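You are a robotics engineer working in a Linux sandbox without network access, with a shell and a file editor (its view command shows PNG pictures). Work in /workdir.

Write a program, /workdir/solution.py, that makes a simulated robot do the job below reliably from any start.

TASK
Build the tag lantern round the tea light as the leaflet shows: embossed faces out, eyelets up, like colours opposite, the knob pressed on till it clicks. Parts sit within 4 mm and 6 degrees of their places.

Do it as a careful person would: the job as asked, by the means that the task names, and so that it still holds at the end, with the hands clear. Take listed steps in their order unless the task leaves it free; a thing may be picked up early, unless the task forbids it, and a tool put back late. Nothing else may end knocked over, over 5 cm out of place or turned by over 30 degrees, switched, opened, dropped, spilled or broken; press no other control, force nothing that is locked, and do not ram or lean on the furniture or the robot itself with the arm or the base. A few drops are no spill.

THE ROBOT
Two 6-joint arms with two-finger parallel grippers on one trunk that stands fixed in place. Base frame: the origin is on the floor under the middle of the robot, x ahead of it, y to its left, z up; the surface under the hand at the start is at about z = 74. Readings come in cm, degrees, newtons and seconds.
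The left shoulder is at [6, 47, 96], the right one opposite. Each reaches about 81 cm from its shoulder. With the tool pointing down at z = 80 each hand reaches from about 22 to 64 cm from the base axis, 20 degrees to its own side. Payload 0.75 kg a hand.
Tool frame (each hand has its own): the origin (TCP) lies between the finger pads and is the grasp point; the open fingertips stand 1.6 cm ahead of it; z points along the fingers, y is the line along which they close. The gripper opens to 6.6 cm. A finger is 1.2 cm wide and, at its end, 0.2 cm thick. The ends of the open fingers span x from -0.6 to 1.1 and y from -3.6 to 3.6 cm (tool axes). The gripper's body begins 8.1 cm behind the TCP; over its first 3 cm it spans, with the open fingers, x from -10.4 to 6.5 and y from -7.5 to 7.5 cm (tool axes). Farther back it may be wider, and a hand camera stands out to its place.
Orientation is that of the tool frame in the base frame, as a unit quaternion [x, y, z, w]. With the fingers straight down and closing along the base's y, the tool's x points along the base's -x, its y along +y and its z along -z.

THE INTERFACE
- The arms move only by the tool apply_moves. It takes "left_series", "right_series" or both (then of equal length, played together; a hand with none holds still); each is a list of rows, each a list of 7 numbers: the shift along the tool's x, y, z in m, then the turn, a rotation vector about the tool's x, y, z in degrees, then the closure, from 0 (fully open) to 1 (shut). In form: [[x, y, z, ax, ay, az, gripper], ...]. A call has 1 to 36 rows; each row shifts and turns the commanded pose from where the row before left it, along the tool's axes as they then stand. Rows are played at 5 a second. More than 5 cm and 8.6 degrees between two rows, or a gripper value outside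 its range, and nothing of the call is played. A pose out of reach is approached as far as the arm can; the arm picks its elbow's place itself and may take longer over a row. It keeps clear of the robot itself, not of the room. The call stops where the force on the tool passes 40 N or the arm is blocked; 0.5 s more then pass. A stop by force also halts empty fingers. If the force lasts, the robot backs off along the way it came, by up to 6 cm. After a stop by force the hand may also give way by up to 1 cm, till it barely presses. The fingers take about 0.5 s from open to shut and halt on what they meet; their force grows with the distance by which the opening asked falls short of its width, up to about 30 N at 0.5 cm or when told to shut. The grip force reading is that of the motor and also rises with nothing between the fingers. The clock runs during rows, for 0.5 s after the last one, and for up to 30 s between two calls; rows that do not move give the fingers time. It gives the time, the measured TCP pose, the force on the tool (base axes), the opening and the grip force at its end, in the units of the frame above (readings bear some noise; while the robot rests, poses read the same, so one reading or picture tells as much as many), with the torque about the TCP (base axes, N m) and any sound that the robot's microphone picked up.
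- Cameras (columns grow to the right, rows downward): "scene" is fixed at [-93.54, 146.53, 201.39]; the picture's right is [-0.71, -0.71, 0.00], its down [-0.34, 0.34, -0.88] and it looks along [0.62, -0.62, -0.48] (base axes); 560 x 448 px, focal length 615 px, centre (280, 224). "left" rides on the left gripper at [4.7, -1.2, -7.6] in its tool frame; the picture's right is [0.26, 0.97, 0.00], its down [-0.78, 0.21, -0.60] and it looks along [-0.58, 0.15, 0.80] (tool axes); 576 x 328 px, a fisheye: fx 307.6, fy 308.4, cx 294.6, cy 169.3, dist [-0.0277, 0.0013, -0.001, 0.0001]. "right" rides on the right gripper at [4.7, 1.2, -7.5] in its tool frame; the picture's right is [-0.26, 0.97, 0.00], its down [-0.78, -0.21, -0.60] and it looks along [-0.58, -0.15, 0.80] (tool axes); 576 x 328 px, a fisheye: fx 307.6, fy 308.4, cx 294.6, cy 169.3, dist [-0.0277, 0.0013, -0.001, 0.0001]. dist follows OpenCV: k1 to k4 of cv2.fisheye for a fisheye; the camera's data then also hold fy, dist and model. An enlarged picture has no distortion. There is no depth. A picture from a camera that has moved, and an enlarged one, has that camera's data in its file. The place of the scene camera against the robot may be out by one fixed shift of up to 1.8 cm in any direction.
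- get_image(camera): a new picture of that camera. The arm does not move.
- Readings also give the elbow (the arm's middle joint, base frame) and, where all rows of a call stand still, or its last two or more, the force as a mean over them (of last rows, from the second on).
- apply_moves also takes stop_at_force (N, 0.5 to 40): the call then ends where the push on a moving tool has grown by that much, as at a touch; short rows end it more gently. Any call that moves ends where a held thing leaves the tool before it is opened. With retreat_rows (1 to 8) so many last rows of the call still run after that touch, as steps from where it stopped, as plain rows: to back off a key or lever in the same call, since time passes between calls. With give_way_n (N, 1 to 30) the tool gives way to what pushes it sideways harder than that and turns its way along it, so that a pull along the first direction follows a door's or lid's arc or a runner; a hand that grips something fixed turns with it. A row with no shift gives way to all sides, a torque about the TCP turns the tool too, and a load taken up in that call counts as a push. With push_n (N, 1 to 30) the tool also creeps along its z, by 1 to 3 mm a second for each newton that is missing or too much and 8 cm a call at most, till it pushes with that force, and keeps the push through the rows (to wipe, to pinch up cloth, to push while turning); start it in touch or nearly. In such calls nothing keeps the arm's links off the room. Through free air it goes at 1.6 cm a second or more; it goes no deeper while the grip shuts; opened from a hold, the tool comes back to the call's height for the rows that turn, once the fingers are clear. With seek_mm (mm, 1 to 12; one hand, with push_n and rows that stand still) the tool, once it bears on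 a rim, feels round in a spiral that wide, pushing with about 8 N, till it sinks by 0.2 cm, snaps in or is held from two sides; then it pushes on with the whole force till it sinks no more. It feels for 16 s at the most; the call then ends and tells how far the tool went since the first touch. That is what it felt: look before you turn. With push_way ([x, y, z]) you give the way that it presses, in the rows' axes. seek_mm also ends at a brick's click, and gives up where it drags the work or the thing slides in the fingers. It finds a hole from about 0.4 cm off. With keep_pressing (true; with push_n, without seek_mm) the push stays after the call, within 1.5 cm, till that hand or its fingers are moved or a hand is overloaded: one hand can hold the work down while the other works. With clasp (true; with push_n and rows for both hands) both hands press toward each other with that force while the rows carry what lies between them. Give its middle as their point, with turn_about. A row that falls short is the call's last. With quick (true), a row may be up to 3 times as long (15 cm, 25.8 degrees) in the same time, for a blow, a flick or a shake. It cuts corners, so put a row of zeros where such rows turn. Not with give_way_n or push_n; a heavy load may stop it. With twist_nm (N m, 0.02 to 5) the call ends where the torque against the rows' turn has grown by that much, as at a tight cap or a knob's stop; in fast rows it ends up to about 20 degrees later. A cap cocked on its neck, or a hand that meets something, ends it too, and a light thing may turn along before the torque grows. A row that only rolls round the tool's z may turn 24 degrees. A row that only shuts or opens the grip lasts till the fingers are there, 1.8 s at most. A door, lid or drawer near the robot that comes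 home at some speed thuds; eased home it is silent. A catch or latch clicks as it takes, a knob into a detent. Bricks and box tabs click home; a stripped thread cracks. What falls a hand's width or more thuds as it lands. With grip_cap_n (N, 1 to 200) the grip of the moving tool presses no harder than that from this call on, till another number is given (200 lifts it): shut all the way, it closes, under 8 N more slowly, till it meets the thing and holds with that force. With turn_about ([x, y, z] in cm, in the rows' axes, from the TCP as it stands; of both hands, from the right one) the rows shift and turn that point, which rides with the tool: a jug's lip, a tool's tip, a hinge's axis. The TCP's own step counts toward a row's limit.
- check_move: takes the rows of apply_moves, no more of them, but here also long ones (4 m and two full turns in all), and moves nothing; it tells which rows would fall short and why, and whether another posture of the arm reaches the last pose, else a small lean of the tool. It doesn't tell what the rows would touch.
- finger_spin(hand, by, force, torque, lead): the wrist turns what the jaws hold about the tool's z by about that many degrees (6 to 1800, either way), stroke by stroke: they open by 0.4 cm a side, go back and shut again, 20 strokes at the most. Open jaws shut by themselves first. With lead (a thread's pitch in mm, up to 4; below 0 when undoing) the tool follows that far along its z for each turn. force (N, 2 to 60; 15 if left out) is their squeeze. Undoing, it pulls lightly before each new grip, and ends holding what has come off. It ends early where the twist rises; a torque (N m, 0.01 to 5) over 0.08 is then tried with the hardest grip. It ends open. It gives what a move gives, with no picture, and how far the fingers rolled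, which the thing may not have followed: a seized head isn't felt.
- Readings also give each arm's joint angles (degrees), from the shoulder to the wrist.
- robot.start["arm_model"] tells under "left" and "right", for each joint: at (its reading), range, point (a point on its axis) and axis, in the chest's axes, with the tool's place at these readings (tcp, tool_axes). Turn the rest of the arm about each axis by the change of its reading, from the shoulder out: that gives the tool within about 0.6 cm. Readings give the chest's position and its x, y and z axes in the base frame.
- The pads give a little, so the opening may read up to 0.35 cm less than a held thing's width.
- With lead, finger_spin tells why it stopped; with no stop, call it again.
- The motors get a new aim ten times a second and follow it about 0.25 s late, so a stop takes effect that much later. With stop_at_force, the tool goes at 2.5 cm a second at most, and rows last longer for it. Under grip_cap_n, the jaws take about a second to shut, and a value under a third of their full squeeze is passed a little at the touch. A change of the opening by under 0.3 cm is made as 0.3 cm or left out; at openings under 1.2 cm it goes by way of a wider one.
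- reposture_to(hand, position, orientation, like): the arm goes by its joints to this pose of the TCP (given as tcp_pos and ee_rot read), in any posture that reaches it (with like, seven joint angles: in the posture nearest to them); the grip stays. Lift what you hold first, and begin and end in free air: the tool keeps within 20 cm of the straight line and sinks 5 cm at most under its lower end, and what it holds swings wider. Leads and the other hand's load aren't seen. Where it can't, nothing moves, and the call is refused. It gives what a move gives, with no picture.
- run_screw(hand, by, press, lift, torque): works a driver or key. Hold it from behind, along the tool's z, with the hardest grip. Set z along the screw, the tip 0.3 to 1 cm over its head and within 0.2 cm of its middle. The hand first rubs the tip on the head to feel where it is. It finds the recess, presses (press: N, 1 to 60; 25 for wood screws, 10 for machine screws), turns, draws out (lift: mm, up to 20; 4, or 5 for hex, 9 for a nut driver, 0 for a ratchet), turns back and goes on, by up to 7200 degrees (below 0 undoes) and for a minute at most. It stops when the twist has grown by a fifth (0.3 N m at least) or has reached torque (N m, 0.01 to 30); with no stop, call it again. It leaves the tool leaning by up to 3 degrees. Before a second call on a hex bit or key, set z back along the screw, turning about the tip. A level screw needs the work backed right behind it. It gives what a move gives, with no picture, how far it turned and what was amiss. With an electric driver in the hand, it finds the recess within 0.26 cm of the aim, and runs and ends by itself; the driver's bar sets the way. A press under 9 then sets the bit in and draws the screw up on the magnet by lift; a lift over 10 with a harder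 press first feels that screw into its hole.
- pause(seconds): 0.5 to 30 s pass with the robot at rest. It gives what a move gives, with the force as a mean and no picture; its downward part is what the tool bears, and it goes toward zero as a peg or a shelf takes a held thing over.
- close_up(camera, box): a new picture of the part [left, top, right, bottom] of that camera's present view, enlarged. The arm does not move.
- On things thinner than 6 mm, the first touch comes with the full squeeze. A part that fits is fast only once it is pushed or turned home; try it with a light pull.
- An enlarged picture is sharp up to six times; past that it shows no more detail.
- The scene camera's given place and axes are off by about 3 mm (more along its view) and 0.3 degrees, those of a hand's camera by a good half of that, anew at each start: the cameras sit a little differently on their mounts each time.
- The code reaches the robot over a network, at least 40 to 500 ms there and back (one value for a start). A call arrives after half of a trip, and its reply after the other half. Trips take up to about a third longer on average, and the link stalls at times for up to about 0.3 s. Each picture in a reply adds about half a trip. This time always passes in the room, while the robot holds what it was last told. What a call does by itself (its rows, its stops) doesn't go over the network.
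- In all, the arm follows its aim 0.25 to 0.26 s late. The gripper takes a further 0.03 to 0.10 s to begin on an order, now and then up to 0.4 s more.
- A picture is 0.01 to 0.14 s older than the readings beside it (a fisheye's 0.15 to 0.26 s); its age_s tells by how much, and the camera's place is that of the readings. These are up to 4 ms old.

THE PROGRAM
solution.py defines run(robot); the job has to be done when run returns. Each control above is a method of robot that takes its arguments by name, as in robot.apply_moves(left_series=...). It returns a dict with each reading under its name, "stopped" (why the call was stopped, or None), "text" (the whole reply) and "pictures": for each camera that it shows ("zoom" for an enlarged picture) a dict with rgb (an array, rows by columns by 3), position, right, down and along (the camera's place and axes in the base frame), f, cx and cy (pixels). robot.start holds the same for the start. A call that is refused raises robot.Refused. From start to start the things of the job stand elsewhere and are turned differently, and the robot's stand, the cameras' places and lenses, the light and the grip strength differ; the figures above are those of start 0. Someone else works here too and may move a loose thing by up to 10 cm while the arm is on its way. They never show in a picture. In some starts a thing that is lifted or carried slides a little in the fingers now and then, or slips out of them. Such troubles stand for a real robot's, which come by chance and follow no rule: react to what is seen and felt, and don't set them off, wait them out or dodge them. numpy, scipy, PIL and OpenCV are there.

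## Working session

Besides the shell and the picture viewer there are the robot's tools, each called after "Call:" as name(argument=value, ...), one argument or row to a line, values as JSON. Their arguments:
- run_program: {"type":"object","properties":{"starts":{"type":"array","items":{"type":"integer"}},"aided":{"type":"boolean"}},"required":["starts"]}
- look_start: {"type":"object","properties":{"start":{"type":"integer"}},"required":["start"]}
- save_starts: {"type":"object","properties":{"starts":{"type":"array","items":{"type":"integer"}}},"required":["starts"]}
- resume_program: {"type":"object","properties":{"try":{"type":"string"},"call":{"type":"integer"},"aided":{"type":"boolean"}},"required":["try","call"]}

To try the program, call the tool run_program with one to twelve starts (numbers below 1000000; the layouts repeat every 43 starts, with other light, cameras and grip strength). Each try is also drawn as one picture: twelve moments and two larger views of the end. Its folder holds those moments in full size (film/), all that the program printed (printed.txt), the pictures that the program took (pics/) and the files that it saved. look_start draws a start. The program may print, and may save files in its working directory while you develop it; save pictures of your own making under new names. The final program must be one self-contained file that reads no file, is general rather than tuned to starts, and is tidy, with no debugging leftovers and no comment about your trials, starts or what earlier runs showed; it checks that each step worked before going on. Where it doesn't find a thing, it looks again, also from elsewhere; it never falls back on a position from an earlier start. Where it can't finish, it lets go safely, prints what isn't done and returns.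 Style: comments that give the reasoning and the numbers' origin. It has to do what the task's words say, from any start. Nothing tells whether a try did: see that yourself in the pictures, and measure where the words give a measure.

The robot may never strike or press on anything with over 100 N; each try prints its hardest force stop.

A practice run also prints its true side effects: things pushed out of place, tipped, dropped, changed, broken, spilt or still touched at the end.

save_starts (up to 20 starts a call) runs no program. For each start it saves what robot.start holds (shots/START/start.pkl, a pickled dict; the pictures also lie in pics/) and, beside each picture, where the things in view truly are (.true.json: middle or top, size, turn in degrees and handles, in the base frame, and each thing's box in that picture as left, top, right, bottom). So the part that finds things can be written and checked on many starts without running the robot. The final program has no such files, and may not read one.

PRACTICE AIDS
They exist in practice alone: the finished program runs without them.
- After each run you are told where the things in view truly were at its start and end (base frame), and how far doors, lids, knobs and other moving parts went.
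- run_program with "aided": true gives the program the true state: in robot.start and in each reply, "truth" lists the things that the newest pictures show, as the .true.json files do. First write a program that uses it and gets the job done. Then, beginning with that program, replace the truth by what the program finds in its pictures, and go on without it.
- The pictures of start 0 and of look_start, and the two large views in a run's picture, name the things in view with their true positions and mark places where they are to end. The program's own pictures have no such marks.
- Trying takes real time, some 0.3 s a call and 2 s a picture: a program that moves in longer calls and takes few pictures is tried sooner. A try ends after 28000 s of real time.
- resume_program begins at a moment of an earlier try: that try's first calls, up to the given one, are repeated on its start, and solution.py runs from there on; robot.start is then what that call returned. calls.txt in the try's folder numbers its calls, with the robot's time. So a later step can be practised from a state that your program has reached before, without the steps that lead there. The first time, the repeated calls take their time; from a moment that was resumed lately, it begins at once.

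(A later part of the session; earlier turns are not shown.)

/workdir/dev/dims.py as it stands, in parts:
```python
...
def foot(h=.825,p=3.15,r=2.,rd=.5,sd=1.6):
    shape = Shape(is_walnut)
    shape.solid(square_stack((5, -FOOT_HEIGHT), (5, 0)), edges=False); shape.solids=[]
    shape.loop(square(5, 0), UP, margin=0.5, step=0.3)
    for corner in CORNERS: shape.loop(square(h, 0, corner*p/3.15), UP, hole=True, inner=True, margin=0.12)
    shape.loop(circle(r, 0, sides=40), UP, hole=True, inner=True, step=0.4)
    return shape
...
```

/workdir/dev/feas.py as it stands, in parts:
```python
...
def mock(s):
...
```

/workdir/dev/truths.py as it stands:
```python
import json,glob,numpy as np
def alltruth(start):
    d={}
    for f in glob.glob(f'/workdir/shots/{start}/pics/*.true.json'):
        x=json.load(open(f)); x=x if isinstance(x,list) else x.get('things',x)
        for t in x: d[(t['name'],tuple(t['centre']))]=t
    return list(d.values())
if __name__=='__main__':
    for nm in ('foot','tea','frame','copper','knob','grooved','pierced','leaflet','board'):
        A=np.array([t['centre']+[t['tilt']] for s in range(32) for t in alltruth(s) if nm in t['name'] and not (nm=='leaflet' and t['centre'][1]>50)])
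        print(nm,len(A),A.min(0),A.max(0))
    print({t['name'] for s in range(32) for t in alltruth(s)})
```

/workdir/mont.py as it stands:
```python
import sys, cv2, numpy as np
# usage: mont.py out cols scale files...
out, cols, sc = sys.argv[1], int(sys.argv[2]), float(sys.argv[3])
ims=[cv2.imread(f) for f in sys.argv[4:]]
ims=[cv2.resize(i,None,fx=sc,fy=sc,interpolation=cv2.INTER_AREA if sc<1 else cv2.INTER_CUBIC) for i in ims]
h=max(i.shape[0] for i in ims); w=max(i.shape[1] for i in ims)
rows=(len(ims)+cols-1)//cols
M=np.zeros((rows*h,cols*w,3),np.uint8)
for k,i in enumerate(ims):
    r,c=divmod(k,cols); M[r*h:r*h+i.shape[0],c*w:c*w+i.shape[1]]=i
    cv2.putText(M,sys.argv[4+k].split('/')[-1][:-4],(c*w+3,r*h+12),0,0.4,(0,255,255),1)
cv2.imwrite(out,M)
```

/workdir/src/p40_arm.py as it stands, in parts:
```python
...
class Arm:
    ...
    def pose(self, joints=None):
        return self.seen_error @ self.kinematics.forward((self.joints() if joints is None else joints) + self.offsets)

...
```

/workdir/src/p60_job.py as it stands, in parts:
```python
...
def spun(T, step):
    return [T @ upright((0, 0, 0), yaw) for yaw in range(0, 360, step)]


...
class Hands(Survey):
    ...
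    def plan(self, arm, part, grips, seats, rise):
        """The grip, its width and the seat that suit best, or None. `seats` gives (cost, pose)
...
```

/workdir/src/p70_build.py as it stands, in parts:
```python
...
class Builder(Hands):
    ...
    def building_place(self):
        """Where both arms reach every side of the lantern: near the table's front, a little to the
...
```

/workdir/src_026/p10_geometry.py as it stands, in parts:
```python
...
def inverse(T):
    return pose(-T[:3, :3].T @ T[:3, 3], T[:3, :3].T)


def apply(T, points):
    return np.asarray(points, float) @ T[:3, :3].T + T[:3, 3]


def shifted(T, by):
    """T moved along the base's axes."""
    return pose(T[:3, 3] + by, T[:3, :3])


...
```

```bash
cd /workdir; cat src/p70_build.py
```

```text
# ======================================================================================
# Building the lantern.
# ======================================================================================

# How a part goes in. `low` are its points that enter first and `depth` is how far they go below the
# rim; it counts as in once it is within `slack` of that. The other hand watches at `slant` from the
# vertical. Afterwards the part has `play` (cm and degrees, as a body's doubt) in its seat.
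Joint = collections.namedtuple("Joint", "grips low depth slack slant play")
TAG_JOINT = Joint(tag_grips, box_corners((0,), (-2.7, 2.7), (0,)), POST_LENGTH - SOCKET_DEPTH, 0.45, 55,
                  (0.04, 0.06, 0.02, 0.4, 0.3, 0.5))
JOINTS = {
    TEA_LIGHT: Joint(tea_light_grips, circle(1.9, 0, sides=4), RECESS_DEPTH, 0.33, 60, (0.05, 0.05, 0.02, 0.3, 0.3, 0)),
    POST: Joint(post_grips, square(0.8, 0), SOCKET_DEPTH, 0.7, 58, (0.02, 0.02, 0.02, 0.5, 0.5, 0.7)),
    PINK_TAG: TAG_JOINT,
    TEAL_TAG: TAG_JOINT,
    FRAME: Joint(frame_grips, np.array(CORNERS), PIN_LENGTH, 0.35, 70, (0.15, 0.15, 0.03, 0.3, 0.3, 1.0)),
    ROOF: Joint(roof_grips, square(2.1, -SPIGOT_DEPTH), SPIGOT_DEPTH, 0.4, 70, (0.15, 0.15, 0.03, 0.3, 0.3, 1.5)),
    KNOB: Joint(knob_grips, np.array([[0, 0, -1.1]]), PIN_LENGTH, 0.4, 75, (0.03, 0.03, 0.1, 0.5, 0.5, 0)),
}

# These go in by one corner: drawn in, it finds the hole even when 2 mm off, and pushed to the wall
# it guides the rest. Waypoints are (that corner's height over the rim, inset, tilt).
FUNNELS = {
    TEA_LIGHT: [(0.3, 0.15, 10), (-0.18, 0.15, 10), (-0.2, -0.1, 10), (-0.45, -0.1, 2), (-0.7, 0, 0)],
    POST: [(0.3, 0.25, 8), (-0.25, 0.25, 8), (-0.3, -0.1, 8), (-0.6, -0.12, 5), (-1.1, -0.12, 1), (-1.9, -0.1, 0)],
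    ROOF: [(0.3, 0.25, 4), (-0.2, 0.25, 4), (-0.25, -0.1, 4), (-0.6, -0.1, 1), (-1.25, 0, 0)],
}


class Builder(Hands):
    def build(self):
        self.survey()
        self.bring_foot_near()
        self.set_tea_light()
        self.set_posts()
        self.set_tags()
        self.set_frame()
        self.set_roof()
        self.set_knob()
        for arm in (self.right, self.left):
            self.park(arm)

    def building_place(self):
        """Where both arms reach every side of the lantern: near the table's front, a little to the
        right, since the right arm must stand upright over the tags. The way there must be free."""
        foot = self.foot
        others = [(body.shape, body.world) for body in self.things if body is not foot]
        need = min(1.0, self.room([(FOOT, foot.T)], others, -9) - 0.1)
        front = max(35.0, self.table_front + 6)
        places = [foot.T] + [upright((front + dx, y, foot.at[2]), yaw_of(foot.T) + wrap(yaw - yaw_of(foot.T), 90))
                             for dx, y, yaw in itertools.product((0, 2, 4, 7, 10), range(-7, 5), (-5, 10, 25))]

        def cost(T):
            return (((max(T[0, 3], front) - front) / 2.5) ** 2 + ((T[1, 3] + 6) / 3) ** 2
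                    + (wrap(yaw_of(T) - 10, 90) / 15) ** 2 - 0.7 * (T is foot.T))

        for T in sorted(places, key=cost):
            if all(self.room([(FOOT, between(foot.T, T, part))], others, need) >= need for part in np.linspace(1, 0.1, 10)):
                return T
        return foot.T

    def bring_foot_near(self):
        foot = self.foot
        for _ in range(5):
            goal = self.building_place()
            if goal is foot.T:
                return
            seats = [(4 * (1 - part), between(foot.T, goal, part)) for part in (1, 0.5)]
            for arm in (self.right, self.left):
                plan = self.plan(arm, foot, foot_grips(), lambda _: seats, 4)
                if plan:
                    break
            else:
                return
            grip, width, seat = plan
            self.park(self.other(arm))
            try:
                self.take(arm, foot, grip, width)
                arm.line(seat @ grip, step=1.0, free=False)
                self.let_go(arm)
            except Trouble as trouble:
                print(f"foot: {trouble}; looking again")
                arm.held = None
                foot.attach(None)
                self.back_off(arm)
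            self.find_lantern(arm)

    def find_lantern(self, arm):
        """Looks where the foot now stands, with all that is built on it; it always lies flat on the table."""
        foot, look = self.foot, LOOKS[FOOT]
        foot.attach(None)
        believed = foot.T = upright([*foot.at[:2], TABLE_Z + FOOT_HEIGHT], yaw_of(foot.T))
        foot.doubt = np.array([1.0, 1.0, 0, 0, 0, 6])
        height = outline(*self.built)[:, 2].max() - foot.at[2]
        round_about = [(make_blocks(((-13, 13), (-13, 13), (-3, height))), believed)]
        for swing in (0, 30, -30):
            azimuth = bearing(foot.at - arm.shoulder) + swing
            self.travel(arm, self.viewpoint(arm, outline(foot), 27 + height / 2, 42, [azimuth], round_about, []))
            overview = self.overview(arm)
            score = patches([overview], look.test, look.width, [look.height])
            for place in [foot.at[:2]] + peaks(score * (np.linalg.norm(GRID - foot.at[:2], axis=-1) < 16), 2):
                view, tries = self.picture(arm, outline(*self.built) + [*(place - foot.at[:2]), 0], 3), []
                for yaw in (0, 15, -15, 30, -30, 45):
                    foot.T = upright([*place, believed[2, 3]], yaw_of(believed) + yaw)
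                    tries.append((Fit([view], self.landmarks, [foot]).search(1.3).run().support()[0], foot.T))
                foot.T, hand = max(tries, key=lambda tried: tried[0])[1], arm.hand.T
                share, count = Fit([view], self.landmarks, [foot, arm.hand]).run().support()
                if share * ramp(count, 20, 60) > ENOUGH_SUPPORT:
                    foot.T = foot.T @ upright((0, 0, 0), -90 * round(wrap(yaw_of(foot.T) - yaw_of(believed)) / 90))
                    return
                foot.T, arm.hand.T = believed, hand
        raise Lost(foot)

    def set_tea_light(self):
        self.fit(self.left, self.tea_light, self.foot, spun(pose(-RECESS_DEPTH * UP), 20), [self.foot])

    def set_posts(self):
        """The far sockets come first, so that no post stands in the hand's way."""
        shoulder = self.left.shoulder
        sockets = sorted(CORNERS, key=lambda corner: -np.linalg.norm(apply(self.foot.T, corner) - shoulder))
        for post, corner in zip(sorted(self.posts, key=lambda post: post.at[1]), sockets):
            if post not in self.built:
                self.fit(self.left, post, self.foot, spun(pose(corner - SOCKET_DEPTH * UP), 90), [self.foot])

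    def set_tags(self):
        """Pink first, as in the leaflet. The second of a colour goes opposite the first."""
        sides = [0, 90, 180, 270]
        for kind in (PINK_TAG, TEAL_TAG):
            allowed = sides
            pair = [tag for tag in self.tags if tag.shape is kind]
            for tag in sorted(pair, key=lambda tag: -np.linalg.norm(tag.at - self.right.shoulder)):
                if tag not in self.built:
                    self.fit(self.right, tag, self.foot, [upright(PITCH * heading(side), side) for side in allowed], self.posts)
                side = round(yaw_of(tag.T) / 90) % 4 * 90
                sides, allowed = [other for other in sides if other != side], [(side + 180) % 360]

    def set_frame(self):
        self.fit(self.left, self.frame, self.foot, spun(pose((POST_LENGTH - SOCKET_DEPTH) * UP), 90), self.posts)

    def set_roof(self):
        self.fit(self.right, self.roof, self.frame, spun(pose(FRAME_HEIGHT * UP), 90), [self.frame])

    def set_knob(self):
        self.fit(self.right, self.knob, self.roof, spun(pose((CUPOLA_TOP + 1.1) * UP), 30), [self.roof])
        for _ in range(5):
            if self.link.clicked:
                return
            try:
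                self.press_knob(self.right)
            except Trouble as trouble:
                print(f"knob: {trouble}; trying again")
                self.back_off(self.right)
        if not self.link.clicked:
            raise Trouble("the knob is on its pin but has not clicked")

    def press_knob(self, arm):
        """With the shut fingertips, since between them it would slide at about the 15 N that it needs.
        The push grows by some 1.5 N a step, until the click or well short of the robot's 40 N limit."""
        knob, top = self.knob, apply(self.knob.world, 1.1 * UP)
        toward = min(range(-180, 180, 30), key=lambda way: abs(wrap(way - bearing(top - arm.shoulder))))
        self.park(self.other(arm))
        self.travel(arm, tips(top + 3.5 * UP, toward, 0))
        arm.grip(0)
        for height in (1.0, 0.4):
            fit = Fit(self.pictures(arm, outline(knob)), self.landmarks + [knob], [arm.hand]).search(2).run()
            if fit.support(self.roof)[0] < 0.4:
                raise Lost(self.roof)
            arm.correct(arm.hand.T)
            arm.line(tips(top + height * UP, toward, 0))
        arm.settle(tips(top + 0.4 * UP, toward, 0), 0.12)
        arm.line(tips(top - 0.2 * UP, toward, 0), step=0.3, free=False)
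        joints = arm.joints()
        for depth in np.arange(0.8, 6.5, 0.3):
            stopped = arm.bear_down(joints, depth)["stopped"]
            slid = np.linalg.norm(difference(arm.pose(), arm.pose(joints))[:2]) > 0.5
            if self.link.clicked or stopped or slid or arm.reading("contact_force")[2] > 33:
                break
        arm.bear_down(arm.joints(), 0)
        arm.line(shifted(arm.pose(), 4 * UP), step=0.8, free=False)

    def fit(self, arm, part, parent, seats, base):
        """Brings a part to one of its `seats`, which are given in the frame of the `parent`."""
        trouble = None
        for _ in range(12):
            try:
                if trouble:
                    self.recover(arm, part, trouble)
                trouble = None
                if self.place(arm, part, parent, seats, base):
                    return
            except Trouble as new:
                print(f"{part.name}: {new}; trying again")
                trouble = new
        raise Trouble(f"the {part.name} could not be put in its place")

    def place(self, arm, part, parent, seats, base):
        """One go at it, from wherever the part is; tells whether it then sits in its seat."""
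        joint, self.link.clicked = JOINTS[part.shape], False
        if part not in self.things:
            self.find(arm, part)
        self.park(self.other(arm))
        offers = [(0, parent.world @ seat) for seat in seats]
        plan = self.plan(arm, part, joint.grips(), lambda _: offers, joint.depth + 2)
        if plan is None:
            self.turn_over(arm, part)
            return False
        grip, width, chosen = plan
        seat = Body(inverse(parent.world) @ chosen, parent=parent)
        if not arm.held:
            self.take(arm, part, grip, width)
            self.lift(arm)
        self.insert(arm, joint, seat, [body for body in base if np.linalg.norm((body.at - seat.at)[:2]) < 5])
        # The fingers centre what they hold, so what it seems to be off their middle is the camera's error.
        arm.mount = pose([0, -0.5 * arm.pads.T[1, 3], 0]) @ arm.mount
        self.let_go(arm, parent)
        if not (self.link.clicked or self.confirm(arm, part, seat)):
            return False
        part.T, part.doubt, self.seats[part] = seat.T, np.array(joint.play, float), seat.T
        self.built.append(part)
        return True

    def recover(self, arm, part, trouble):
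        lost = trouble.part if isinstance(trouble, Lost) else None
        if isinstance(trouble, Slipped):
            arm.held, lost = None, part
            arm.lose_command()
            self.link.call("pause", seconds=3)  # it may still roll
        self.back_off(arm)
        if lost is part and not arm.held and part in self.things:
            part.attach(None)
            self.things.remove(part)
        if lost is self.foot:
            self.park(arm)
            self.find_lantern(self.other(arm))

    def aim(self, seat, base):
        """The seat's pose; posts lean a little in their sockets, and what goes on them must follow their tops."""
        posts = [post for post in base if post.shape is POST]
        if not posts:
            return seat.world
        tops = np.array([apply(post.T, POST_LENGTH * UP)[:2] for post in posts]) @ [1, 1j]
        sockets = np.array([PITCH * np.sign(post.T[:2, 3]) for post in posts]) @ [1, 1j]
        shift, yaw = tops.mean() - sockets.mean(), np.angle(np.vdot(sockets - sockets.mean(), tops - tops.mean()))
        return self.foot.world @ pose(seat.T[:3, 3] + [shift.real, shift.imag, 0], turn([0, 0, yaw / RAD]) @ seat.T[:3, :3])

    def insert(self, arm, joint, seat, base):
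        """Measures the held part over its seat and puts it in; after a miss it lifts it and measures anew."""
        part = arm.held
        focus = self.focus(part, seat, joint)
        enter = {"tag": self.slide_in, "frame": self.lower_on, "knob": self.lower_on}.get(part.name, self.ease_in)
        clear = joint.depth + 1.1 + PIN_LENGTH * (part.name == "tag")

        def station(height):
            return arm.carrying(self.aim(seat, base) @ pose(height * UP))

        self.travel(arm, station(clear + 1.3))
        arm.line(station(clear))
        # The watching hand must see what the other can't: a tag's face and edge, and along the line that closes on the knob.
        azimuths = {"tag": yaw_of(seat.world) + np.array([45, 135, -45, -135]),
                    "knob": bearing(station(0)[:3, 1]) + np.array([0, 180])}.get(part.name)
        self.watch(arm, focus, joint.slant, azimuths, [station(h) for h in (0, joint.depth, clear + 3)], [self.foot])
        for _ in range(8):
            self.measure(arm, base, focus)
            if enter(arm, joint, seat, base, focus):
                return
            arm.line(shifted(arm.pose(), (clear - 0.5 - self.height(part, seat)) * UP), step=0.4, free=False)
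        raise Trouble(f"the {part.name} won't go in")

    def height(self, part, seat):
        return part.at[2] - seat.at[2]

    def ease_in(self, arm, joint, seat, base, focus):
        # The corner toward the shoulder goes in first: that tilt brings the wrist nearer.
        part, low = arm.held, min(joint.low.round(6), key=lambda point: np.linalg.norm(apply(seat.world, point) - arm.shoulder))

        def stations():
            return [arm.carrying(entering(seat.world, low, joint.depth + over, *rest)) for over, *rest in FUNNELS[part.shape]]

        arm.line(stations()[0])
        self.measure(arm, base, focus)
        arm.settle(stations()[0], 0.05, point=apply(arm.pads.T @ part.T, low))
        arm.line(*stations()[1:], step=0.25, free=False)
        return self.height(part, seat) < joint.slack

    def pass_rim(self, arm, joint, seat, base, focus, within, depth):
        """Lines the part up over the rim, measures it again from there, and dips it `depth` deep."""
        def rim():
            return self.aim(seat, base) @ pose(joint.depth * UP)

        arm.line(arm.carrying(shifted(rim(), max(0.4, self.height(arm.held, seat) - joint.depth - 0.5) * UP)))
        arm.line(arm.carrying(shifted(rim(), 0.3 * UP)), free=False)
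        self.measure(arm, base, focus)
        self.line_up(arm, rim(), joint.low, within)
        self.dip(arm, self.height(arm.held, seat) - joint.depth + depth)
        return joint.depth - self.height(arm.held, seat) > depth / 2

    def slide_in(self, arm, joint, seat, base, focus):
        """A tag has 0.6 mm to spare across its grooves and 1 mm along. Beside a groove it can still go
        down by splaying the posts, and would wedge 1 cm over the foot. So it is checked 7 cm in: there
        such posts stand 5 mm too far apart at the top, and still have play in their sockets."""
        tag = arm.held
        if not self.pass_rim(arm, joint, seat, base, focus, (0.035, 0.08), 0.8):
            return False
        arm.line(arm.carrying(self.aim(seat, base) @ pose((joint.depth - 2.5) * UP)), step=0.3, free=False)
        arm.line(arm.carrying(seat.world @ pose((joint.depth - 7) * UP)), step=0.5, free=False)
        self.measure(arm, base, focus, pushed=True)
        tops = np.array([apply(inverse(tag.world) @ post.world, (POST_LENGTH - 1) * UP)[:2] for post in base])
        if np.abs(tops[:, 0]).max() > 0.22 or np.ptp(tops[:, 1]) > 2 * PITCH + 0.27:
            return False
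        arm.line(arm.carrying(seat.world @ pose(0.1 * UP)), step=0.4, free=False)
        return self.height(tag, seat) < joint.slack + 0.2

    def lower_on(self, arm, joint, seat, base, focus):
        """The pins' cones find the frame's holes from 2.5 mm off, the knob's from 1.3 mm. A part that
        comes to rest on a tip is nudged a few times, too lightly to shift the lantern."""
        part = arm.held
        self.pass_rim(arm, joint, seat, base, focus, (0.05, 0.05), 0.5)
        for _ in range(5):
            if self.height(part, seat) < joint.depth - 0.25:
                arm.line(arm.carrying(self.aim(seat, base) @ pose(-0.15 * UP)), step=0.25, free=False)
                break
            arm.line(arm.carrying(self.aim(seat, base) @ pose((joint.depth - 0.4) * UP)), free=False)
        return self.height(part, seat) < joint.slack or self.link.clicked

    def focus(self, part, seat, joint):
        """Points round the rim that the part must pass."""
        rim = joint.low[0, 2] + joint.depth
        wide = {"tag": (0.8, 3.9), "frame": (3.9, 3.9), "roof": (4.0, 4.0), "tea light": (2.2, 2.2)}.get(part.name, (1.4, 1.4))
        return apply(seat.world, box_corners(*[np.linspace(-half, half, int(half) + 2) for half in wide], (rim + 0.05, rim + 2.2)))

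    def confirm(self, arm, part, seat):
        """Whether the part, let go, sits within 3 mm and 4 degrees of its seat."""
        other, points = self.other(arm), outline(part)
        views = self.side_views(other, points) + self.pictures(arm, points)
        part.doubt = np.array([0.25, 0.25, 0.25, 2.5, 2.5, 2.5])
        Fit(views, self.landmarks, [arm.hand]).run()
        Fit(views, [part], [part]).run()
        fit = Fit(views, self.landmarks + [part], [part, arm.hand, other.hand]).polish()
        miss = inverse(seat.world) @ part.world
        miss[2, 3] = max(miss[2, 3], 0)  # it can't have sunk into its seat
        yaw = 0 if part.shape in (TEA_LIGHT, KNOB) else yaw_of(miss)
        return fit.support(part)[0] > 0.35 and np.linalg.norm(miss[:3, 3]) < 0.3 and max(tilt_of(miss), abs(yaw)) < 4
```

```bash
cd /workdir; cat dev/dev.py dev/feas.py dev/load.py dev/full.py dev/summ.sh dev/ed.py; ls runs | tail -5
```

```text
"""instrumentation for the src program"""
from load import *
import load, io, traceback, os
LOG=open('log.txt','w'); CALLS=open('moves.txt','w'); NC=[0]; T0=time.time(); TRUTH={}; NSAVE=[0]; SAVE=[True]
def log(*a): print('%4d %4.0fs'%(NC[0],time.time()-T0),*a,file=LOG,flush=True)
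def save(name,ims,cols=None,sc=1.):
    if not SAVE[0]: return
    NSAVE[0]+=1; sheet(ims,cols or min(len(ims),4),sc,out='v%04d_%03d_%s.jpg'%(NC[0],NSAVE[0],name.replace(' ','')))
_call=Link.call
def call(self,control,**kw):
    NC[0]+=1; r=_call(self,control,**kw)
    for t in r.get('truth') or []:
        L=TRUTH.setdefault(t['name'],[]); L[:]=[u for u in L if ('post' in t['name'] or 'tag' in t['name']) and 'board' not in t['name'] and np.linalg.norm(np.subtract(u['centre'],t['centre']))>2]+[t]
    if 'time_s' in r:
        side='left' if 'left_series' in kw else 'right'
        print(NC[0],control,side,len(kw.get(side+'_series',[])),{k:v for k,v in kw.items() if 'series' not in k},'t',r['time_s'],r[side+'_tcp_pos'],'q',r[side+'_joint angles'],'F',r[side+'_contact_force'],'op',r[side+'_opening'],'STOP '+str(r['stopped']) if r['stopped'] else '',[l for l in r['text'].split('\n') if not l.startswith(('time_s','left_','right_','chest','truth','left joints allow','right joints allow'))],file=CALLS,flush=True)
    return r
Link.call=call
MID={'foot':-1.1,'tea light':1.8,'frame':.5,'roof':1.575,'knob':0,'post':6.7,'tag':5.4}
def err(part):
    key={'post':'grooved','tag':'pierced','roof':'copper'}.get(part.name,part.name); c=apply(part.world,[0,0,MID[part.name]])
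    ts=[t for n,L in TRUTH.items() if key in n for t in L]
    s='%s at %s yaw %.0f tilt %.1f'%(part.name,c,yaw_of(part.world),tilt_of(part.world))
    if not ts: return s
    t=min(ts,key=lambda t:np.linalg.norm(c-t['centre']))
    return s+' | err %s yaw %.0f true tilt %s'%(c-t['centre'],wrap(yaw_of(part.world)-t['yaw'],90),t['tilt'])
def after(cls,name):
    def deco(g):
        f=getattr(cls,name)
        def w(self,*a,**k):
            r=f(self,*a,**k); g(self,r,*a,**k); return r
        setattr(cls,name,w)
    return deco
LAST=[None]
@after(Fit,'polish')
def _(self,r,*a,**k): LAST[0]=self
def show(name,F=None,sc=1.):
    F=F or LAST[0]; save(name,[overlay(v,F.targets) for v in F.views],sc=sc)
@after(Survey,'examine')
def _(self,r,arm,part,place,*a): log('  examine',part.name,place,'share %.2f'%r[0]); save('ex_'+part.name,[overlay(r[1],[part])])
@after(Survey,'solve_offsets')
def _(self,r,s):
    if len(s)==6: log('offsets',self.left.offsets,self.right.offsets,'misfit %.1f'%r,err(self.foot))
@after(Survey,'inspect')
def _(self,r,arm,part,place): log('inspect',r,np.array(LAST[0].support()),err(part)); show('in_'+part.name)
@after(Survey,'find_board')
def _(self,r,*a): log('board',[round(LAST[0].support(p)[0],2) for p in r],err(r[0]),err(r[-1])); show('board')
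@after(Survey,'overlook')
def _(self,r,*a): save('over',[v.rgb[::-1,::-1,::-1].clip(0,255).astype('u1') for v in r])
SEAT=[None]
def before(cls,name):
    def deco(g):
        f=getattr(cls,name)
        def w(self,*a,**k):
            g(self,*a,**k); return f(self,*a,**k)
        setattr(cls,name,w)
    return deco
def grip_text(G):
    z=G[:3,2]; return 'lean %.0f toward %.0f x %s'%(np.arccos(np.clip(-z[2],-1,1))/RAD,bearing(z),G[:3,0])
@after(Hands,'plan')
def _(self,r,arm,part,*a):
    if r is None: log('plan NONE',part.name); dump(f'fail_{NC[0]}_plan',self); return
    log('plan',arm.side,part.name,'pick',grip_text(part.world@r[0]),'seat',grip_text(r[2]@r[0]),r[2][:3,3],'tilt',round(tilt_of(r[2])),'q',*[q.round() for q in (arm.posture(part.world@r[0]),arm.posture(r[2]@r[0])) if q is not None])
@before(Builder,'recover')
def _(self,arm,part,trouble):
    log('!! RECOVER',part.name,repr(trouble),[f'{f.name}:{f.lineno}' for f in traceback.extract_tb(trouble.__traceback__) if f.name!='w'])
    checkpoint(self,'rec%d'%NC[0])
    if isinstance(trouble,Lost): log('   support',np.array(LAST[0].support())); show('lost')
@after(Arm,'bear_down')
def _(self,r,j,d): log('  bear %.1f'%d,difference(self.pose(),self.pose(j)),'F',self.reading('contact_force'),self.reading('ft_torque'),r['stopped'] or '',[l for l in r['text'].split('\n') if 'heard' in l])
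@after(Hands,'take')
def _(self,r,arm,part,*a): log('took',np.array(LAST[0].support()),'open',arm.reading('opening'),'F',arm.reading('contact_force'),err(part))
@before(Arm,'settle')
def _(self,T,within=0,*a,**k):
    if within==.1: show('take'); log('  at grip',np.array(LAST[0].support()),err(LAST[0].targets[0]))
@after(Arm,'settle')
def _(self,r,T,within=0,tries=0,point=(0,0,0)): log('  settled',(apply(self.pose(),point)-apply(T,point))*10,'mm')
@before(Builder,'insert')
def _(self,arm,joint,seat,base): SEAT[0]=(seat,base,joint,arm.held)
def rel(self):
    seat,base,joint,part=SEAT[0]; e=inverse(self.aim(seat,base))@part.world
    return 'rel %s %s'%(e[:3,3]-[0,0,joint.depth],turn_of(e).round(1))
@after(Hands,'measure')
def _(self,F,arm,base,*a,**k):
    log('  measure',rel(self),*(['grooves',np.array([apply(inverse(arm.held.world)@p.world,(POST_LENGTH-1)*UP)[:2] for p in base]).round(2).tolist()] if arm.held.name=='tag' else []),'sup',[round(F.support(b)[0],2) for b in F.targets],'pads',arm.pads.T[:3,3],turn_of(arm.pads.T).round(1),'tops',[(apply(b.T,POST_LENGTH*UP)[:2]-PITCH*np.sign(b.T[:2,3])).round(2).tolist() for b in base if b.shape is POST]); show('m_'+arm.held.name,F)
@after(Arm,'line')
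def _(self,r,*poses,**k):
    if k.get('free',True)==False: log('  touchy line miss',difference(self.pose(),poses[-1]),'F',self.reading('contact_force'),r['stopped'] or '')
@after(Builder,'confirm')
def _(self,r,arm,part,seat):
    e=inverse(seat.world)@part.world; log('confirm',r,e[:3,3],turn_of(e).round(1),np.array(LAST[0].support(part)),err(part)); show('c_'+part.name)
@after(Hands,'line_up')
def _(self,r,arm,goal,points,within):
    grip=arm.pads.T@arm.held.T; m=points.mean(0); z=apply(goal,m)[2]; pt=apply(grip,m)
    log('  lined up',((apply(inverse(goal)@arm.pose(arm.dipped(arm.joints(),pt,z))@grip,points)-points)[:,:2]*10).round(1).tolist(),rel(self))
@after(Hands,'dip')
def _(self,r,arm,d): log('  dipped',rel(self),'F',arm.reading('contact_force'))
@after(Hands,'side_views')
def _(self,r,*a): log('  side %.2f'%LAST[0].support()[0],err(self.foot))
KD=[]
@after(Arm,'play')
def _(self,r,*a,**k):
    q=self.joints(); c=self.kinematics.solve(self.command,q)
    if c is None or r['stopped']: return
    T,P,A=self.kinematics.chain(q); F=np.array(self.reading('contact_force')); M=np.array(self.reading('ft_torque'))
    KD.append(np.r_[self.side=='left',c-q,np.cross(A,(T[:3,3]-P)/100)@F+A@M])
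    if len(KD)%20==0: np.save('kd.npy',KD)
@after(Builder,'find_lantern')
def _(self,r,arm): log('foot',np.array(LAST[0].support()),err(self.foot))
@after(Builder,'building_place')
def _(self,r): log('place',r[:2,3],round(yaw_of(r)),r is self.foot.T)
@after(Builder,'fit')
def _(self,r,arm,part,*a): checkpoint(self,'%02d'%len(self.built))
SHAPES={k:v for k,v in vars(load).items() if isinstance(v,Shape)}
class P(pickle.Pickler):
    def persistent_id(self,o):
        if isinstance(o,Link): return 'link'
        if isinstance(o,Shape):
            for k,v in SHAPES.items():
                if v is o: return k
def checkpoint(cell,name):
    with open(f'cp_{name}.pkl','wb') as f: P(f).dump((NC[0],cell))
    log('== checkpoint',name)
def dump(name,cell,*extra):
    with open(f'{name}.pkl','wb') as f: P(f).dump(({k:v for k,v in cell.link.readings.items() if k not in('pictures','truth')},cell,extra))
def offline(path):
    class R: start={}
    link=Link(R)
    class U(pickle.Unpickler):
        def persistent_load(self,k): return link if k=='link' else SHAPES[k]
    link.readings,cell,extra=U(open(path,'rb')).load(); return cell,extra
def dump_on_trouble(cls,name):
    f=getattr(cls,name)
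    def w(self,*a,**k):
        try: return f(self,*a,**k)
        except Trouble as t:
            log('!!',name,t)
            try: dump(f'fail_{NC[0]}_{name}',self,[list(x) if hasattr(x,'__next__') else x for x in a],k)
            except Exception as e: log('no dump',e)
            raise
    setattr(cls,name,w)
for n in ('travel','viewpoint'): dump_on_trouble(Cell,n)
def restore(robot,path):
    link=Link(robot)
    class U(pickle.Unpickler):
        def persistent_load(self,k): return link if k=='link' else SHAPES[k]
    NC[0],cell=U(open(path,'rb')).load(); return cell
"""a Builder whose things stand at their true places (tilts ignored)"""
import sys; sys.path.insert(0,'/workdir/dev')
from load import *
from truths import alltruth
def mock(s):
    class R: start=pickle.load(open(f'/workdir/shots/{s}/start.pkl','rb'))
    c=Builder(R); T=alltruth(s); T=T if isinstance(T,list) else [t for v in T.values() for t in (v if isinstance(v,list) else [v])]
    g=lambda k:[t for t in T if k in t['name']]
    def at(k,dz): t=g(k)[0]; return upright(np.array(t['centre'])+dz*UP,t['yaw'])
    c.foot.T=at('foot',1.1); c.tea_light.T=at('tea',-1.8); c.frame.T=at('frame',-.5); c.roof.T=at('copper',-1.575); c.knob.T=at('knob',0)
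    c.things=[c.foot,c.tea_light,c.frame,c.roof,c.knob]
    for key,shape,places in (('post board',POST_BOARD,POST_PLACES),('tag board',TAG_BOARD,TAG_PLACES)):
        if not g(key): return None
        t=g(key)[0]; b=Body(upright([*t['centre'][:2],BOARD_Z],t['yaw']+90),shape,name='board')
        ps=[Body(upright((x,y,0),180),POST if shape is POST_BOARD else PINK_TAG,b,name='post' if shape is POST_BOARD else 'tag') for x,y in places]
        c.things+=[b]+ps
        if shape is POST_BOARD: c.posts=ps
        else: c.tags=ps
    x=c.tags[0].parent.at[0]; c.table_front=x-19
    c.furniture.append(Body(np.eye(4),Shape().solid(np.vstack([box_corners((x+f,x+45),(-60,30),(z,)) for f,z in ((17,74),(23,101))]),edges=False)))
    return c
if __name__=='__main__':
  for s in range(32):
    c=mock(s)
    if c is None: print(s,'no truth'); continue
    c.foot.T=c.building_place(); out=[]
    rel=apply(inverse(c.posts[0].parent.T),c.tea_light.at)[:2]
    def ok(arm,part,z):
        j=JOINTS[part.shape]; offers=[(0,c.foot.T@S) for S in spun(pose(z*UP),90 if part.name in('frame','roof') else 30)]
        r=c.plan(arm,part,j.grips(),lambda _:offers,j.depth+2); c.things.remove(part); return '' if r else 'NO '+part.name
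    out.append(ok(c.left,c.tea_light,-.5))
    for p in c.posts+c.tags: c.things.remove(p)
    out+= [ok(c.left,c.frame,11),ok(c.right,c.roof,12),ok(c.right,c.knob,16.7)]
    print(s,rel.round(0),*[o for o in out if o],end=' | ')
import glob,pickle,sys,time
for _f in sorted(glob.glob('/workdir/src/p*.py')): exec(compile(open(_f).read(),_f,'exec'))
np.set_printoptions(precision=2,suppress=True,linewidth=170)
def overlay(view,bodies,gamma=.7,hand=False):
    im=(np.clip(view.rgb[:,:,::-1]/255,0,1)**gamma*255).astype('u1').copy()
    for b in bodies:
        e=Edges(view,b,bodies,[],most=600)
        if not e.count: continue
        m,w=nearest_edge(e,3)
        for u,mm,ww in zip(e.pixels,m,w):
            col=(0,255,0) if abs(mm)<1.6 and ww>.25 else (0,0,255)
            cv2.circle(im,(int((u[0]-.5)*16),int((u[1]-.5)*16)),13,col,-1,cv2.LINE_AA,4)
    if hand:
        for b in view.blockers:
            for c in (b.shape.corners[:32],b.shape.corners[32:64]) if len(b.shape.corners)>100 and b.name in('left','right') else ():
                P=apply(b.world,c); H=ConvexHull(c)
                S=np.vstack([P[s[i]]+np.linspace(0,1,30)[:,None]*(P[s[(i+1)%3]]-P[s[i]]) for s in H.simplices for i in range(3)])
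                S=S[(S-view.camera.at)@view.camera.world[:3,2]>.3]
                for u in view.project(S):
                    if abs(u).max()<2000: cv2.circle(im,(int(u[0]),int(u[1])),1,(255,255,0),-1)
    return im
def sheet(ims,cols=3,sc=1.,out='/tmp/a.png',names=None):
    ims=[cv2.resize(i,None,fx=sc,fy=sc,interpolation=cv2.INTER_AREA if sc<1 else cv2.INTER_CUBIC) if sc!=1 else i for i in ims]
    h=max(i.shape[0] for i in ims); w=max(i.shape[1] for i in ims); rows=(len(ims)+cols-1)//cols
    M=np.zeros((rows*h,cols*w,3),np.uint8)
    for k,i in enumerate(ims):
        r,c=divmod(k,cols); M[r*h:r*h+i.shape[0],c*w:c*w+i.shape[1]]=i
        cv2.putText(M,str(names[k] if names else k),(c*w+3,r*h+13),0,0.45,(0,255,255),1)
    cv2.imwrite(out,M)
def campose(p): return pose(p['position'],np.array([p['right'],p['down'],p['along']]).T)
import sys; sys.path.insert(0,'/workdir/dev')
from dev import *
def run(robot):
    try:
        c=Builder(robot); c.build(); log('ALL DONE')
    except Exception: log(traceback.format_exc())
#!/bin/bash
# summary of a run
for d in /workdir/runs/$1_start*; do echo "== $(basename $d): $(grep -c 'confirm True' $d/log.txt) in; $(tail -2 $d/log.txt | grep -v '^$' | tail -1 | cut -c1-110); measures $(grep -c ' measure ' $d/log.txt)"; grep -h "RECOVER\|confirm False\|plan NONE" $d/log.txt | cut -c1-${2:-130} | head -${3:-6}; grep -h -o "^[0-9]* .*heard: [a-z]*" $d/moves.txt | awk '{printf "%s:%s ",$1,$NF}'; echo; done
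def sub(f,a,b,n=1):
    f='/workdir/src/'+f if '/' not in f else f
    s=open(f).read(); assert s.count(a)>=1,(f,a); assert n==0 or s.count(a)==1,('many',f,a); open(f,'w').write(s.replace(a,b))
030_start5
030_start6
030_start7
030_start8
031_start0
```

```bash
cd /workdir; ls shots/8 shots/8/pics shots/23/pics; ls runs/030_start8 | head -50; cat runs/030_start8/log.txt | cut -c1-200 | tail -32
```

```text
shots/23/pics:
000_left.json
000_left.png
000_left.true.json
000_right.json
000_right.png
000_right.true.json
000_scene.json
000_scene.png
000_scene.true.json

shots/8:
pics
start.pkl

shots/8/pics:
000_left.json
000_left.png
000_left.true.json
000_right.json
000_right.png
000_right.true.json
000_scene.json
000_scene.png
000_scene.true.json
calls.txt
fail_71_plan.pkl
film
film.png
kd.npy
log.txt
moves.txt
pics
printed.txt
solution.py
v0004_001_ex_foot.jpg
v0007_002_ex_foot.jpg
v0010_003_ex_foot.jpg
v0011_004_ex_foot.jpg
v0015_005_ex_foot.jpg
v0018_006_ex_foot.jpg
v0021_007_ex_foot.jpg
v0028_008_over.jpg
v0035_009_over.jpg
v0038_010_board.jpg
v0041_011_board.jpg
v0044_012_ex_frame.jpg
v0046_013_in_frame.jpg
v0049_014_ex_tealight.jpg
v0051_015_in_tealight.jpg
v0054_016_ex_roof.jpg
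v0056_017_in_roof.jpg
v0063_018_take.jpg
  56   82s place [35. -5.] 100 False
  56   82s plan right foot pick lean 0 toward 0 x [ 0.08 -1.    0.  ] seat lean 0 toward 0 x [ 0.17 -0.98  0.  ] [35.  -5.  76.2] tilt 0 q [ 53.  53.  61.  -1.  67. -40.] [ 59.  41.  84.  -1.  55. -41
  63   90s   at grip [  0.88 441.  ] foot at [42.44 -2.77 75.15] yaw 95 tilt 0.1 | err [-0.26 -0.07  0.05] yaw -0 true tilt 0
  63   90s   settled [ 0.03 -0.83 -0.45] mm
  64   91s took [  0.57 441.  ] open 2.94 F [-1.3, -2.3, 4.4] foot at [42.5  -2.79 75.06] yaw 95 tilt 0.2 | err [-0.2   0.01 -0.04] yaw 1 true tilt 0
  65   93s   touchy line miss [ 0.58 -0.13 -0.04  0.25 -0.67 -0.39] F [5.2, 6.0, 1.0] 
  70   99s foot [  0.96 260.  ] foot at [35.42 -5.36 75.1 ] yaw 99 tilt 0.0 | err [-0.38 -0.26 -0.  ] yaw 0 true tilt 0
  70   99s place [35.42 -5.36] 99 True
  71  101s plan NONE tea light
  71  101s Traceback (most recent call last):
  File "solution.py", line 5, in run
    c=Builder(robot); c.build(); log('ALL DONE')
                      ~~~~~~~^^
  File "/workdir/src/p70_build.py", line 36, in build
    self.set_tea_light()
    ~~~~~~~~~~~~~~~~~~^^
  File "/workdir/src/p70_build.py", line 117, in set_tea_light
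    self.fit(self.left, self.tea_light, self.foot, spun(pose(-RECESS_DEPTH * UP), 20), [self.foot])
    ~~~~~~~~^^^^^^^^^^^^^^^^^^^^^^^^^^^^^^^^^^^^^^^^^^^^^^^^^^^^^^^^^^^^^^^^^^^^^^^^^^^^^^^^^^^^^^^
  File "/workdir/dev/dev.py", line 31, in w
    r=f(self,*a,**k); g(self,r,*a,**k); return r
  File "/workdir/src/p70_build.py", line 191, in fit
    if self.place(arm, part, parent, seats, base):
       ~~~~~~~~~~^^^^^^^^^^^^^^^^^^^^^^^^^^^^^^^^
  File "/workdir/src/p70_build.py", line 207, in place
    self.turn_over(arm, part)
    ~~~~~~~~~~~~~~^^^^^^^^^^^
  File "/workdir/src/p60_job.py", line 199, in turn_over
    grips, tilts = TURNING[part.shape]
                   ~~~~~~~^^^^^^^^^^^^
KeyError: <load.Shape object at 0x7fc820c99130>
```

```bash
cd /workdir/dev; timeout 550 python feas.py
```

```text
0 no truth
1 no truth
2 no truth
3 [-1. -5.] | 4 [-12. -14.] | 5 no truth
6 [ -6. -10.] | 7 [  7. -14.] | 8 [13. -6.] NO tea light | 9 [14.  6.] | 10 [-3. -2.] | 11 [ 3. -4.] | 12 [ 9. 14.] | 13 [-14.  11.] | 14 [-14.   6.] | 15 [ 1. -4.] | 16 [  4. -14.] | 17 no truth
18 [ 9. 14.] | 19 no truth
20 no truth
21 [-1. -2.] | 22 [ -1. -10.] | 23 [ 14. -10.] NO tea light | 24 no truth
25 [-14.  -7.] | 26 [ -4. -13.] | 27 [-9. -8.] | 28 [-1. -5.] | 29 no truth
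30 [ -1. -12.] | 31 [ -8. -14.] | 
```

```bash
cd /workdir; python mont.py /tmp/m.png 2 1.3 runs/030_start8/v0028_008_over.jpg runs/030_start8/v0051_015_in_tealight.jpg; ls runs/030_start8/film; cat shots/23/pics/000_scene.true.json | head -c 2500
```

```text
00_0s.png
01_14s.png
02_27s.png
03_43s.png
04_54s.png
05_68s.png
06_91s.png
07_106s.png
08_124s.png
09_142s.png
10_158s.png
11_171s.png
{"time_s": 0.0, "things": [{"name": "lantern foot", "centre": [46.7, -1.9, 75.1], "size": [10.0, 10.0, 2.2], "yaw": 5.0, "tilt": 0, "foot_top_z": [74.0, 76.2], "box": [242, 204, 303, 243]}, {"name": "battery tea light", "centre": [53.5, 13.7, 76.3], "size": [3.8, 3.8, 3.6], "yaw": 42.0, "tilt": 21, "foot_top_z": [73.7, 79.0], "box": [211, 246, 220, 262]}, {"name": "grooved post", "centre": [52.0, 33.1, 81.5], "size": [1.6, 1.6, 13.4], "yaw": -102.0, "tilt": 0, "foot_top_z": [74.8, 88.2], "box": [137, 254, 163, 326]}, {"name": "grooved post", "centre": [50.7, 27.2, 81.5], "size": [1.6, 1.6, 13.4], "yaw": -102.0, "tilt": 0, "foot_top_z": [74.8, 88.2], "box": [168, 235, 190, 304]}, {"name": "grooved post", "centre": [49.5, 21.4, 81.5], "size": [1.6, 1.6, 13.4], "yaw": -102.0, "tilt": 0, "foot_top_z": [74.8, 88.2], "box": [195, 218, 214, 284]}, {"name": "grooved post", "centre": [48.2, 15.5, 81.5], "size": [1.6, 1.6, 13.4], "yaw": -102.0, "tilt": 0, "foot_top_z": [74.8, 88.2], "box": [219, 202, 236, 266]}, {"name": "pink pierced tag", "centre": [44.0, -23.0, 80.2], "size": [5.4, 10.8, 0.2], "yaw": -90.0, "tilt": 90, "foot_top_z": [74.8, 85.6], "box": [312, 138, 322, 188]}, {"name": "teal pierced tag", "centre": [44.0, -34.0, 80.2], "size": [5.4, 10.8, 0.2], "yaw": -90.0, "tilt": 90, "foot_top_z": [74.8, 85.6], "box": [325, 123, 334, 170]}, {"name": "pink pierced tag", "centre": [50.0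, -34.0, 80.2], "size": [5.4, 10.8, 0.2], "yaw": -90.0, "tilt": 90, "foot_top_z": [74.8, 85.6], "box": [303, 120, 312, 159]}, {"name": "teal pierced tag", "centre": [50.0, -23.0, 80.2], "size": [5.4, 10.8, 0.2], "yaw": -90.0, "tilt": 90, "foot_top_z": [74.8, 85.6], "box": [288, 135, 297, 184]}, {"name": "lantern top frame", "centre": [38.0, 38.0, 76.0], "size": [9.0, 9.0, 1.0], "yaw": 91.0, "tilt": 16, "foot_top_z": [74.0, 78.0], "box": [179, 333, 267, 412]}, {"name": "copper roof", "centre": [30.8, -16.6, 77.4], "size": [8.6, 8.6, 5.2], "yaw": -6.0, "tilt": 2, "foot_top_z": [74.7, 80.2], "box": [340, 184, 390, 215]}, {"name": "roof knob", "centre": [44.7, -45.9, 75.1], "size": [2.0, 2.0, 2.2], "yaw": 115.0, "tilt": 180, "foot_top_z": [74.0, 76.2], "box": [335, 143, 342, 152]}, {"name": "lantern tag board", "centre": [40.0, -28.5, 75.5], "size": [26.0, 26.0, 3.0], "yaw": -90.0, "tilt": 0, "foot_top_z": [74.0, 77.0], "box": [270, 150, 400, 213]}, {"name": "lantern post board", "centre": [41.8, 26.1, 75.1], "size": [26.0, 26.0, 2.2], "yaw": -102.0, "tilt": 0, "foot_top_z": [74.0, 76.
```

View /workdir/runs/030_start8/v0028_008_over.jpg

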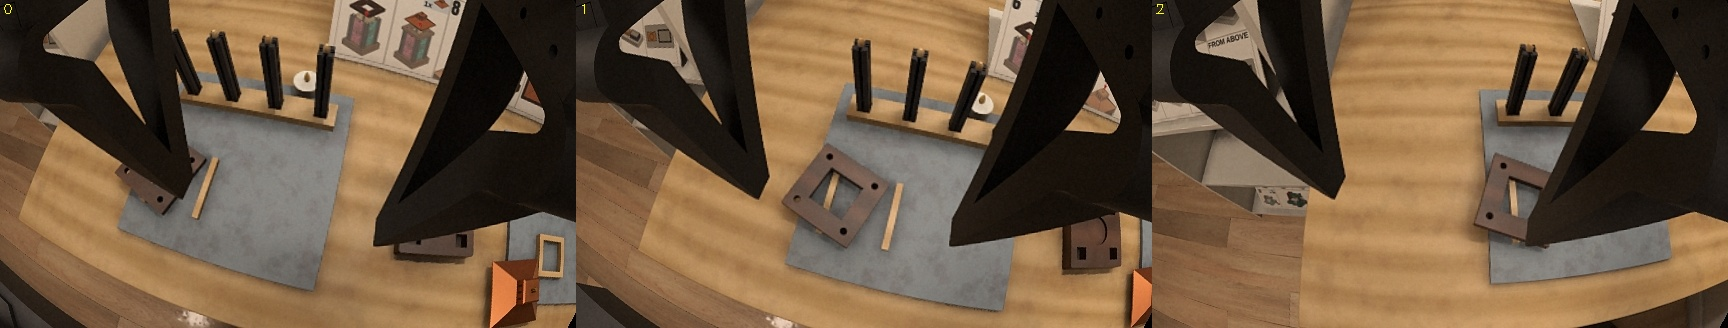

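```bash
cd /workdir/dev; cat > f2.py <<'E'
from feas import *
for s in (8,23):
  for dx,dy in ((0,0),(0,3),(0,6),(0,9),(-1,12),(2,6),(4,0)) if s==8 else ((0,0),):
    c=mock(s); c.foot.T=c.building_place(); part=c.tea_light
    part.T=shifted(part.T,c.posts[0].parent.T[:3,:3]@[dx,dy,0])
    j=JOINTS[part.shape]; offers=[(0,c.foot.T@S) for S in spun(pose(-.5*UP),20)]
    all_=list(c.things); res=[]
    for k in (0,1,2,3):
        for ps in itertools.combinations(range(4),k):
            c.things=[t for t in all_ if t not in [c.posts[i] for i in ps]]
            t=time.time(); r=c.plan(c.left,part,j.grips(),lambda _:offers,2.5)
            if r: res.append(ps)
        if res: break
    print(s,apply(inverse(c.posts[0].parent.T),part.at).round(0),res,'%.1fs'%(time.time()-t))
E
python f2.py
```

```text
8 [13. -6.  0.] [(0, 1)] 0.0s
8 [13. -3.  0.] [(1,)] 0.0s
8 [13. -0.  0.] [(1, 2)] 0.0s
8 [13.  3.  0.] [(2,)] 0.0s
8 [12.  6.  0.] [(2, 3)] 0.1s
8 [15. -0.  0.] [(0, 1), (2, 3)] 0.1s
8 [17. -6.  0.] [(0, 1)] 0.0s
23 [ 14. -10.  -0.] [(0,)] 0.0s
```

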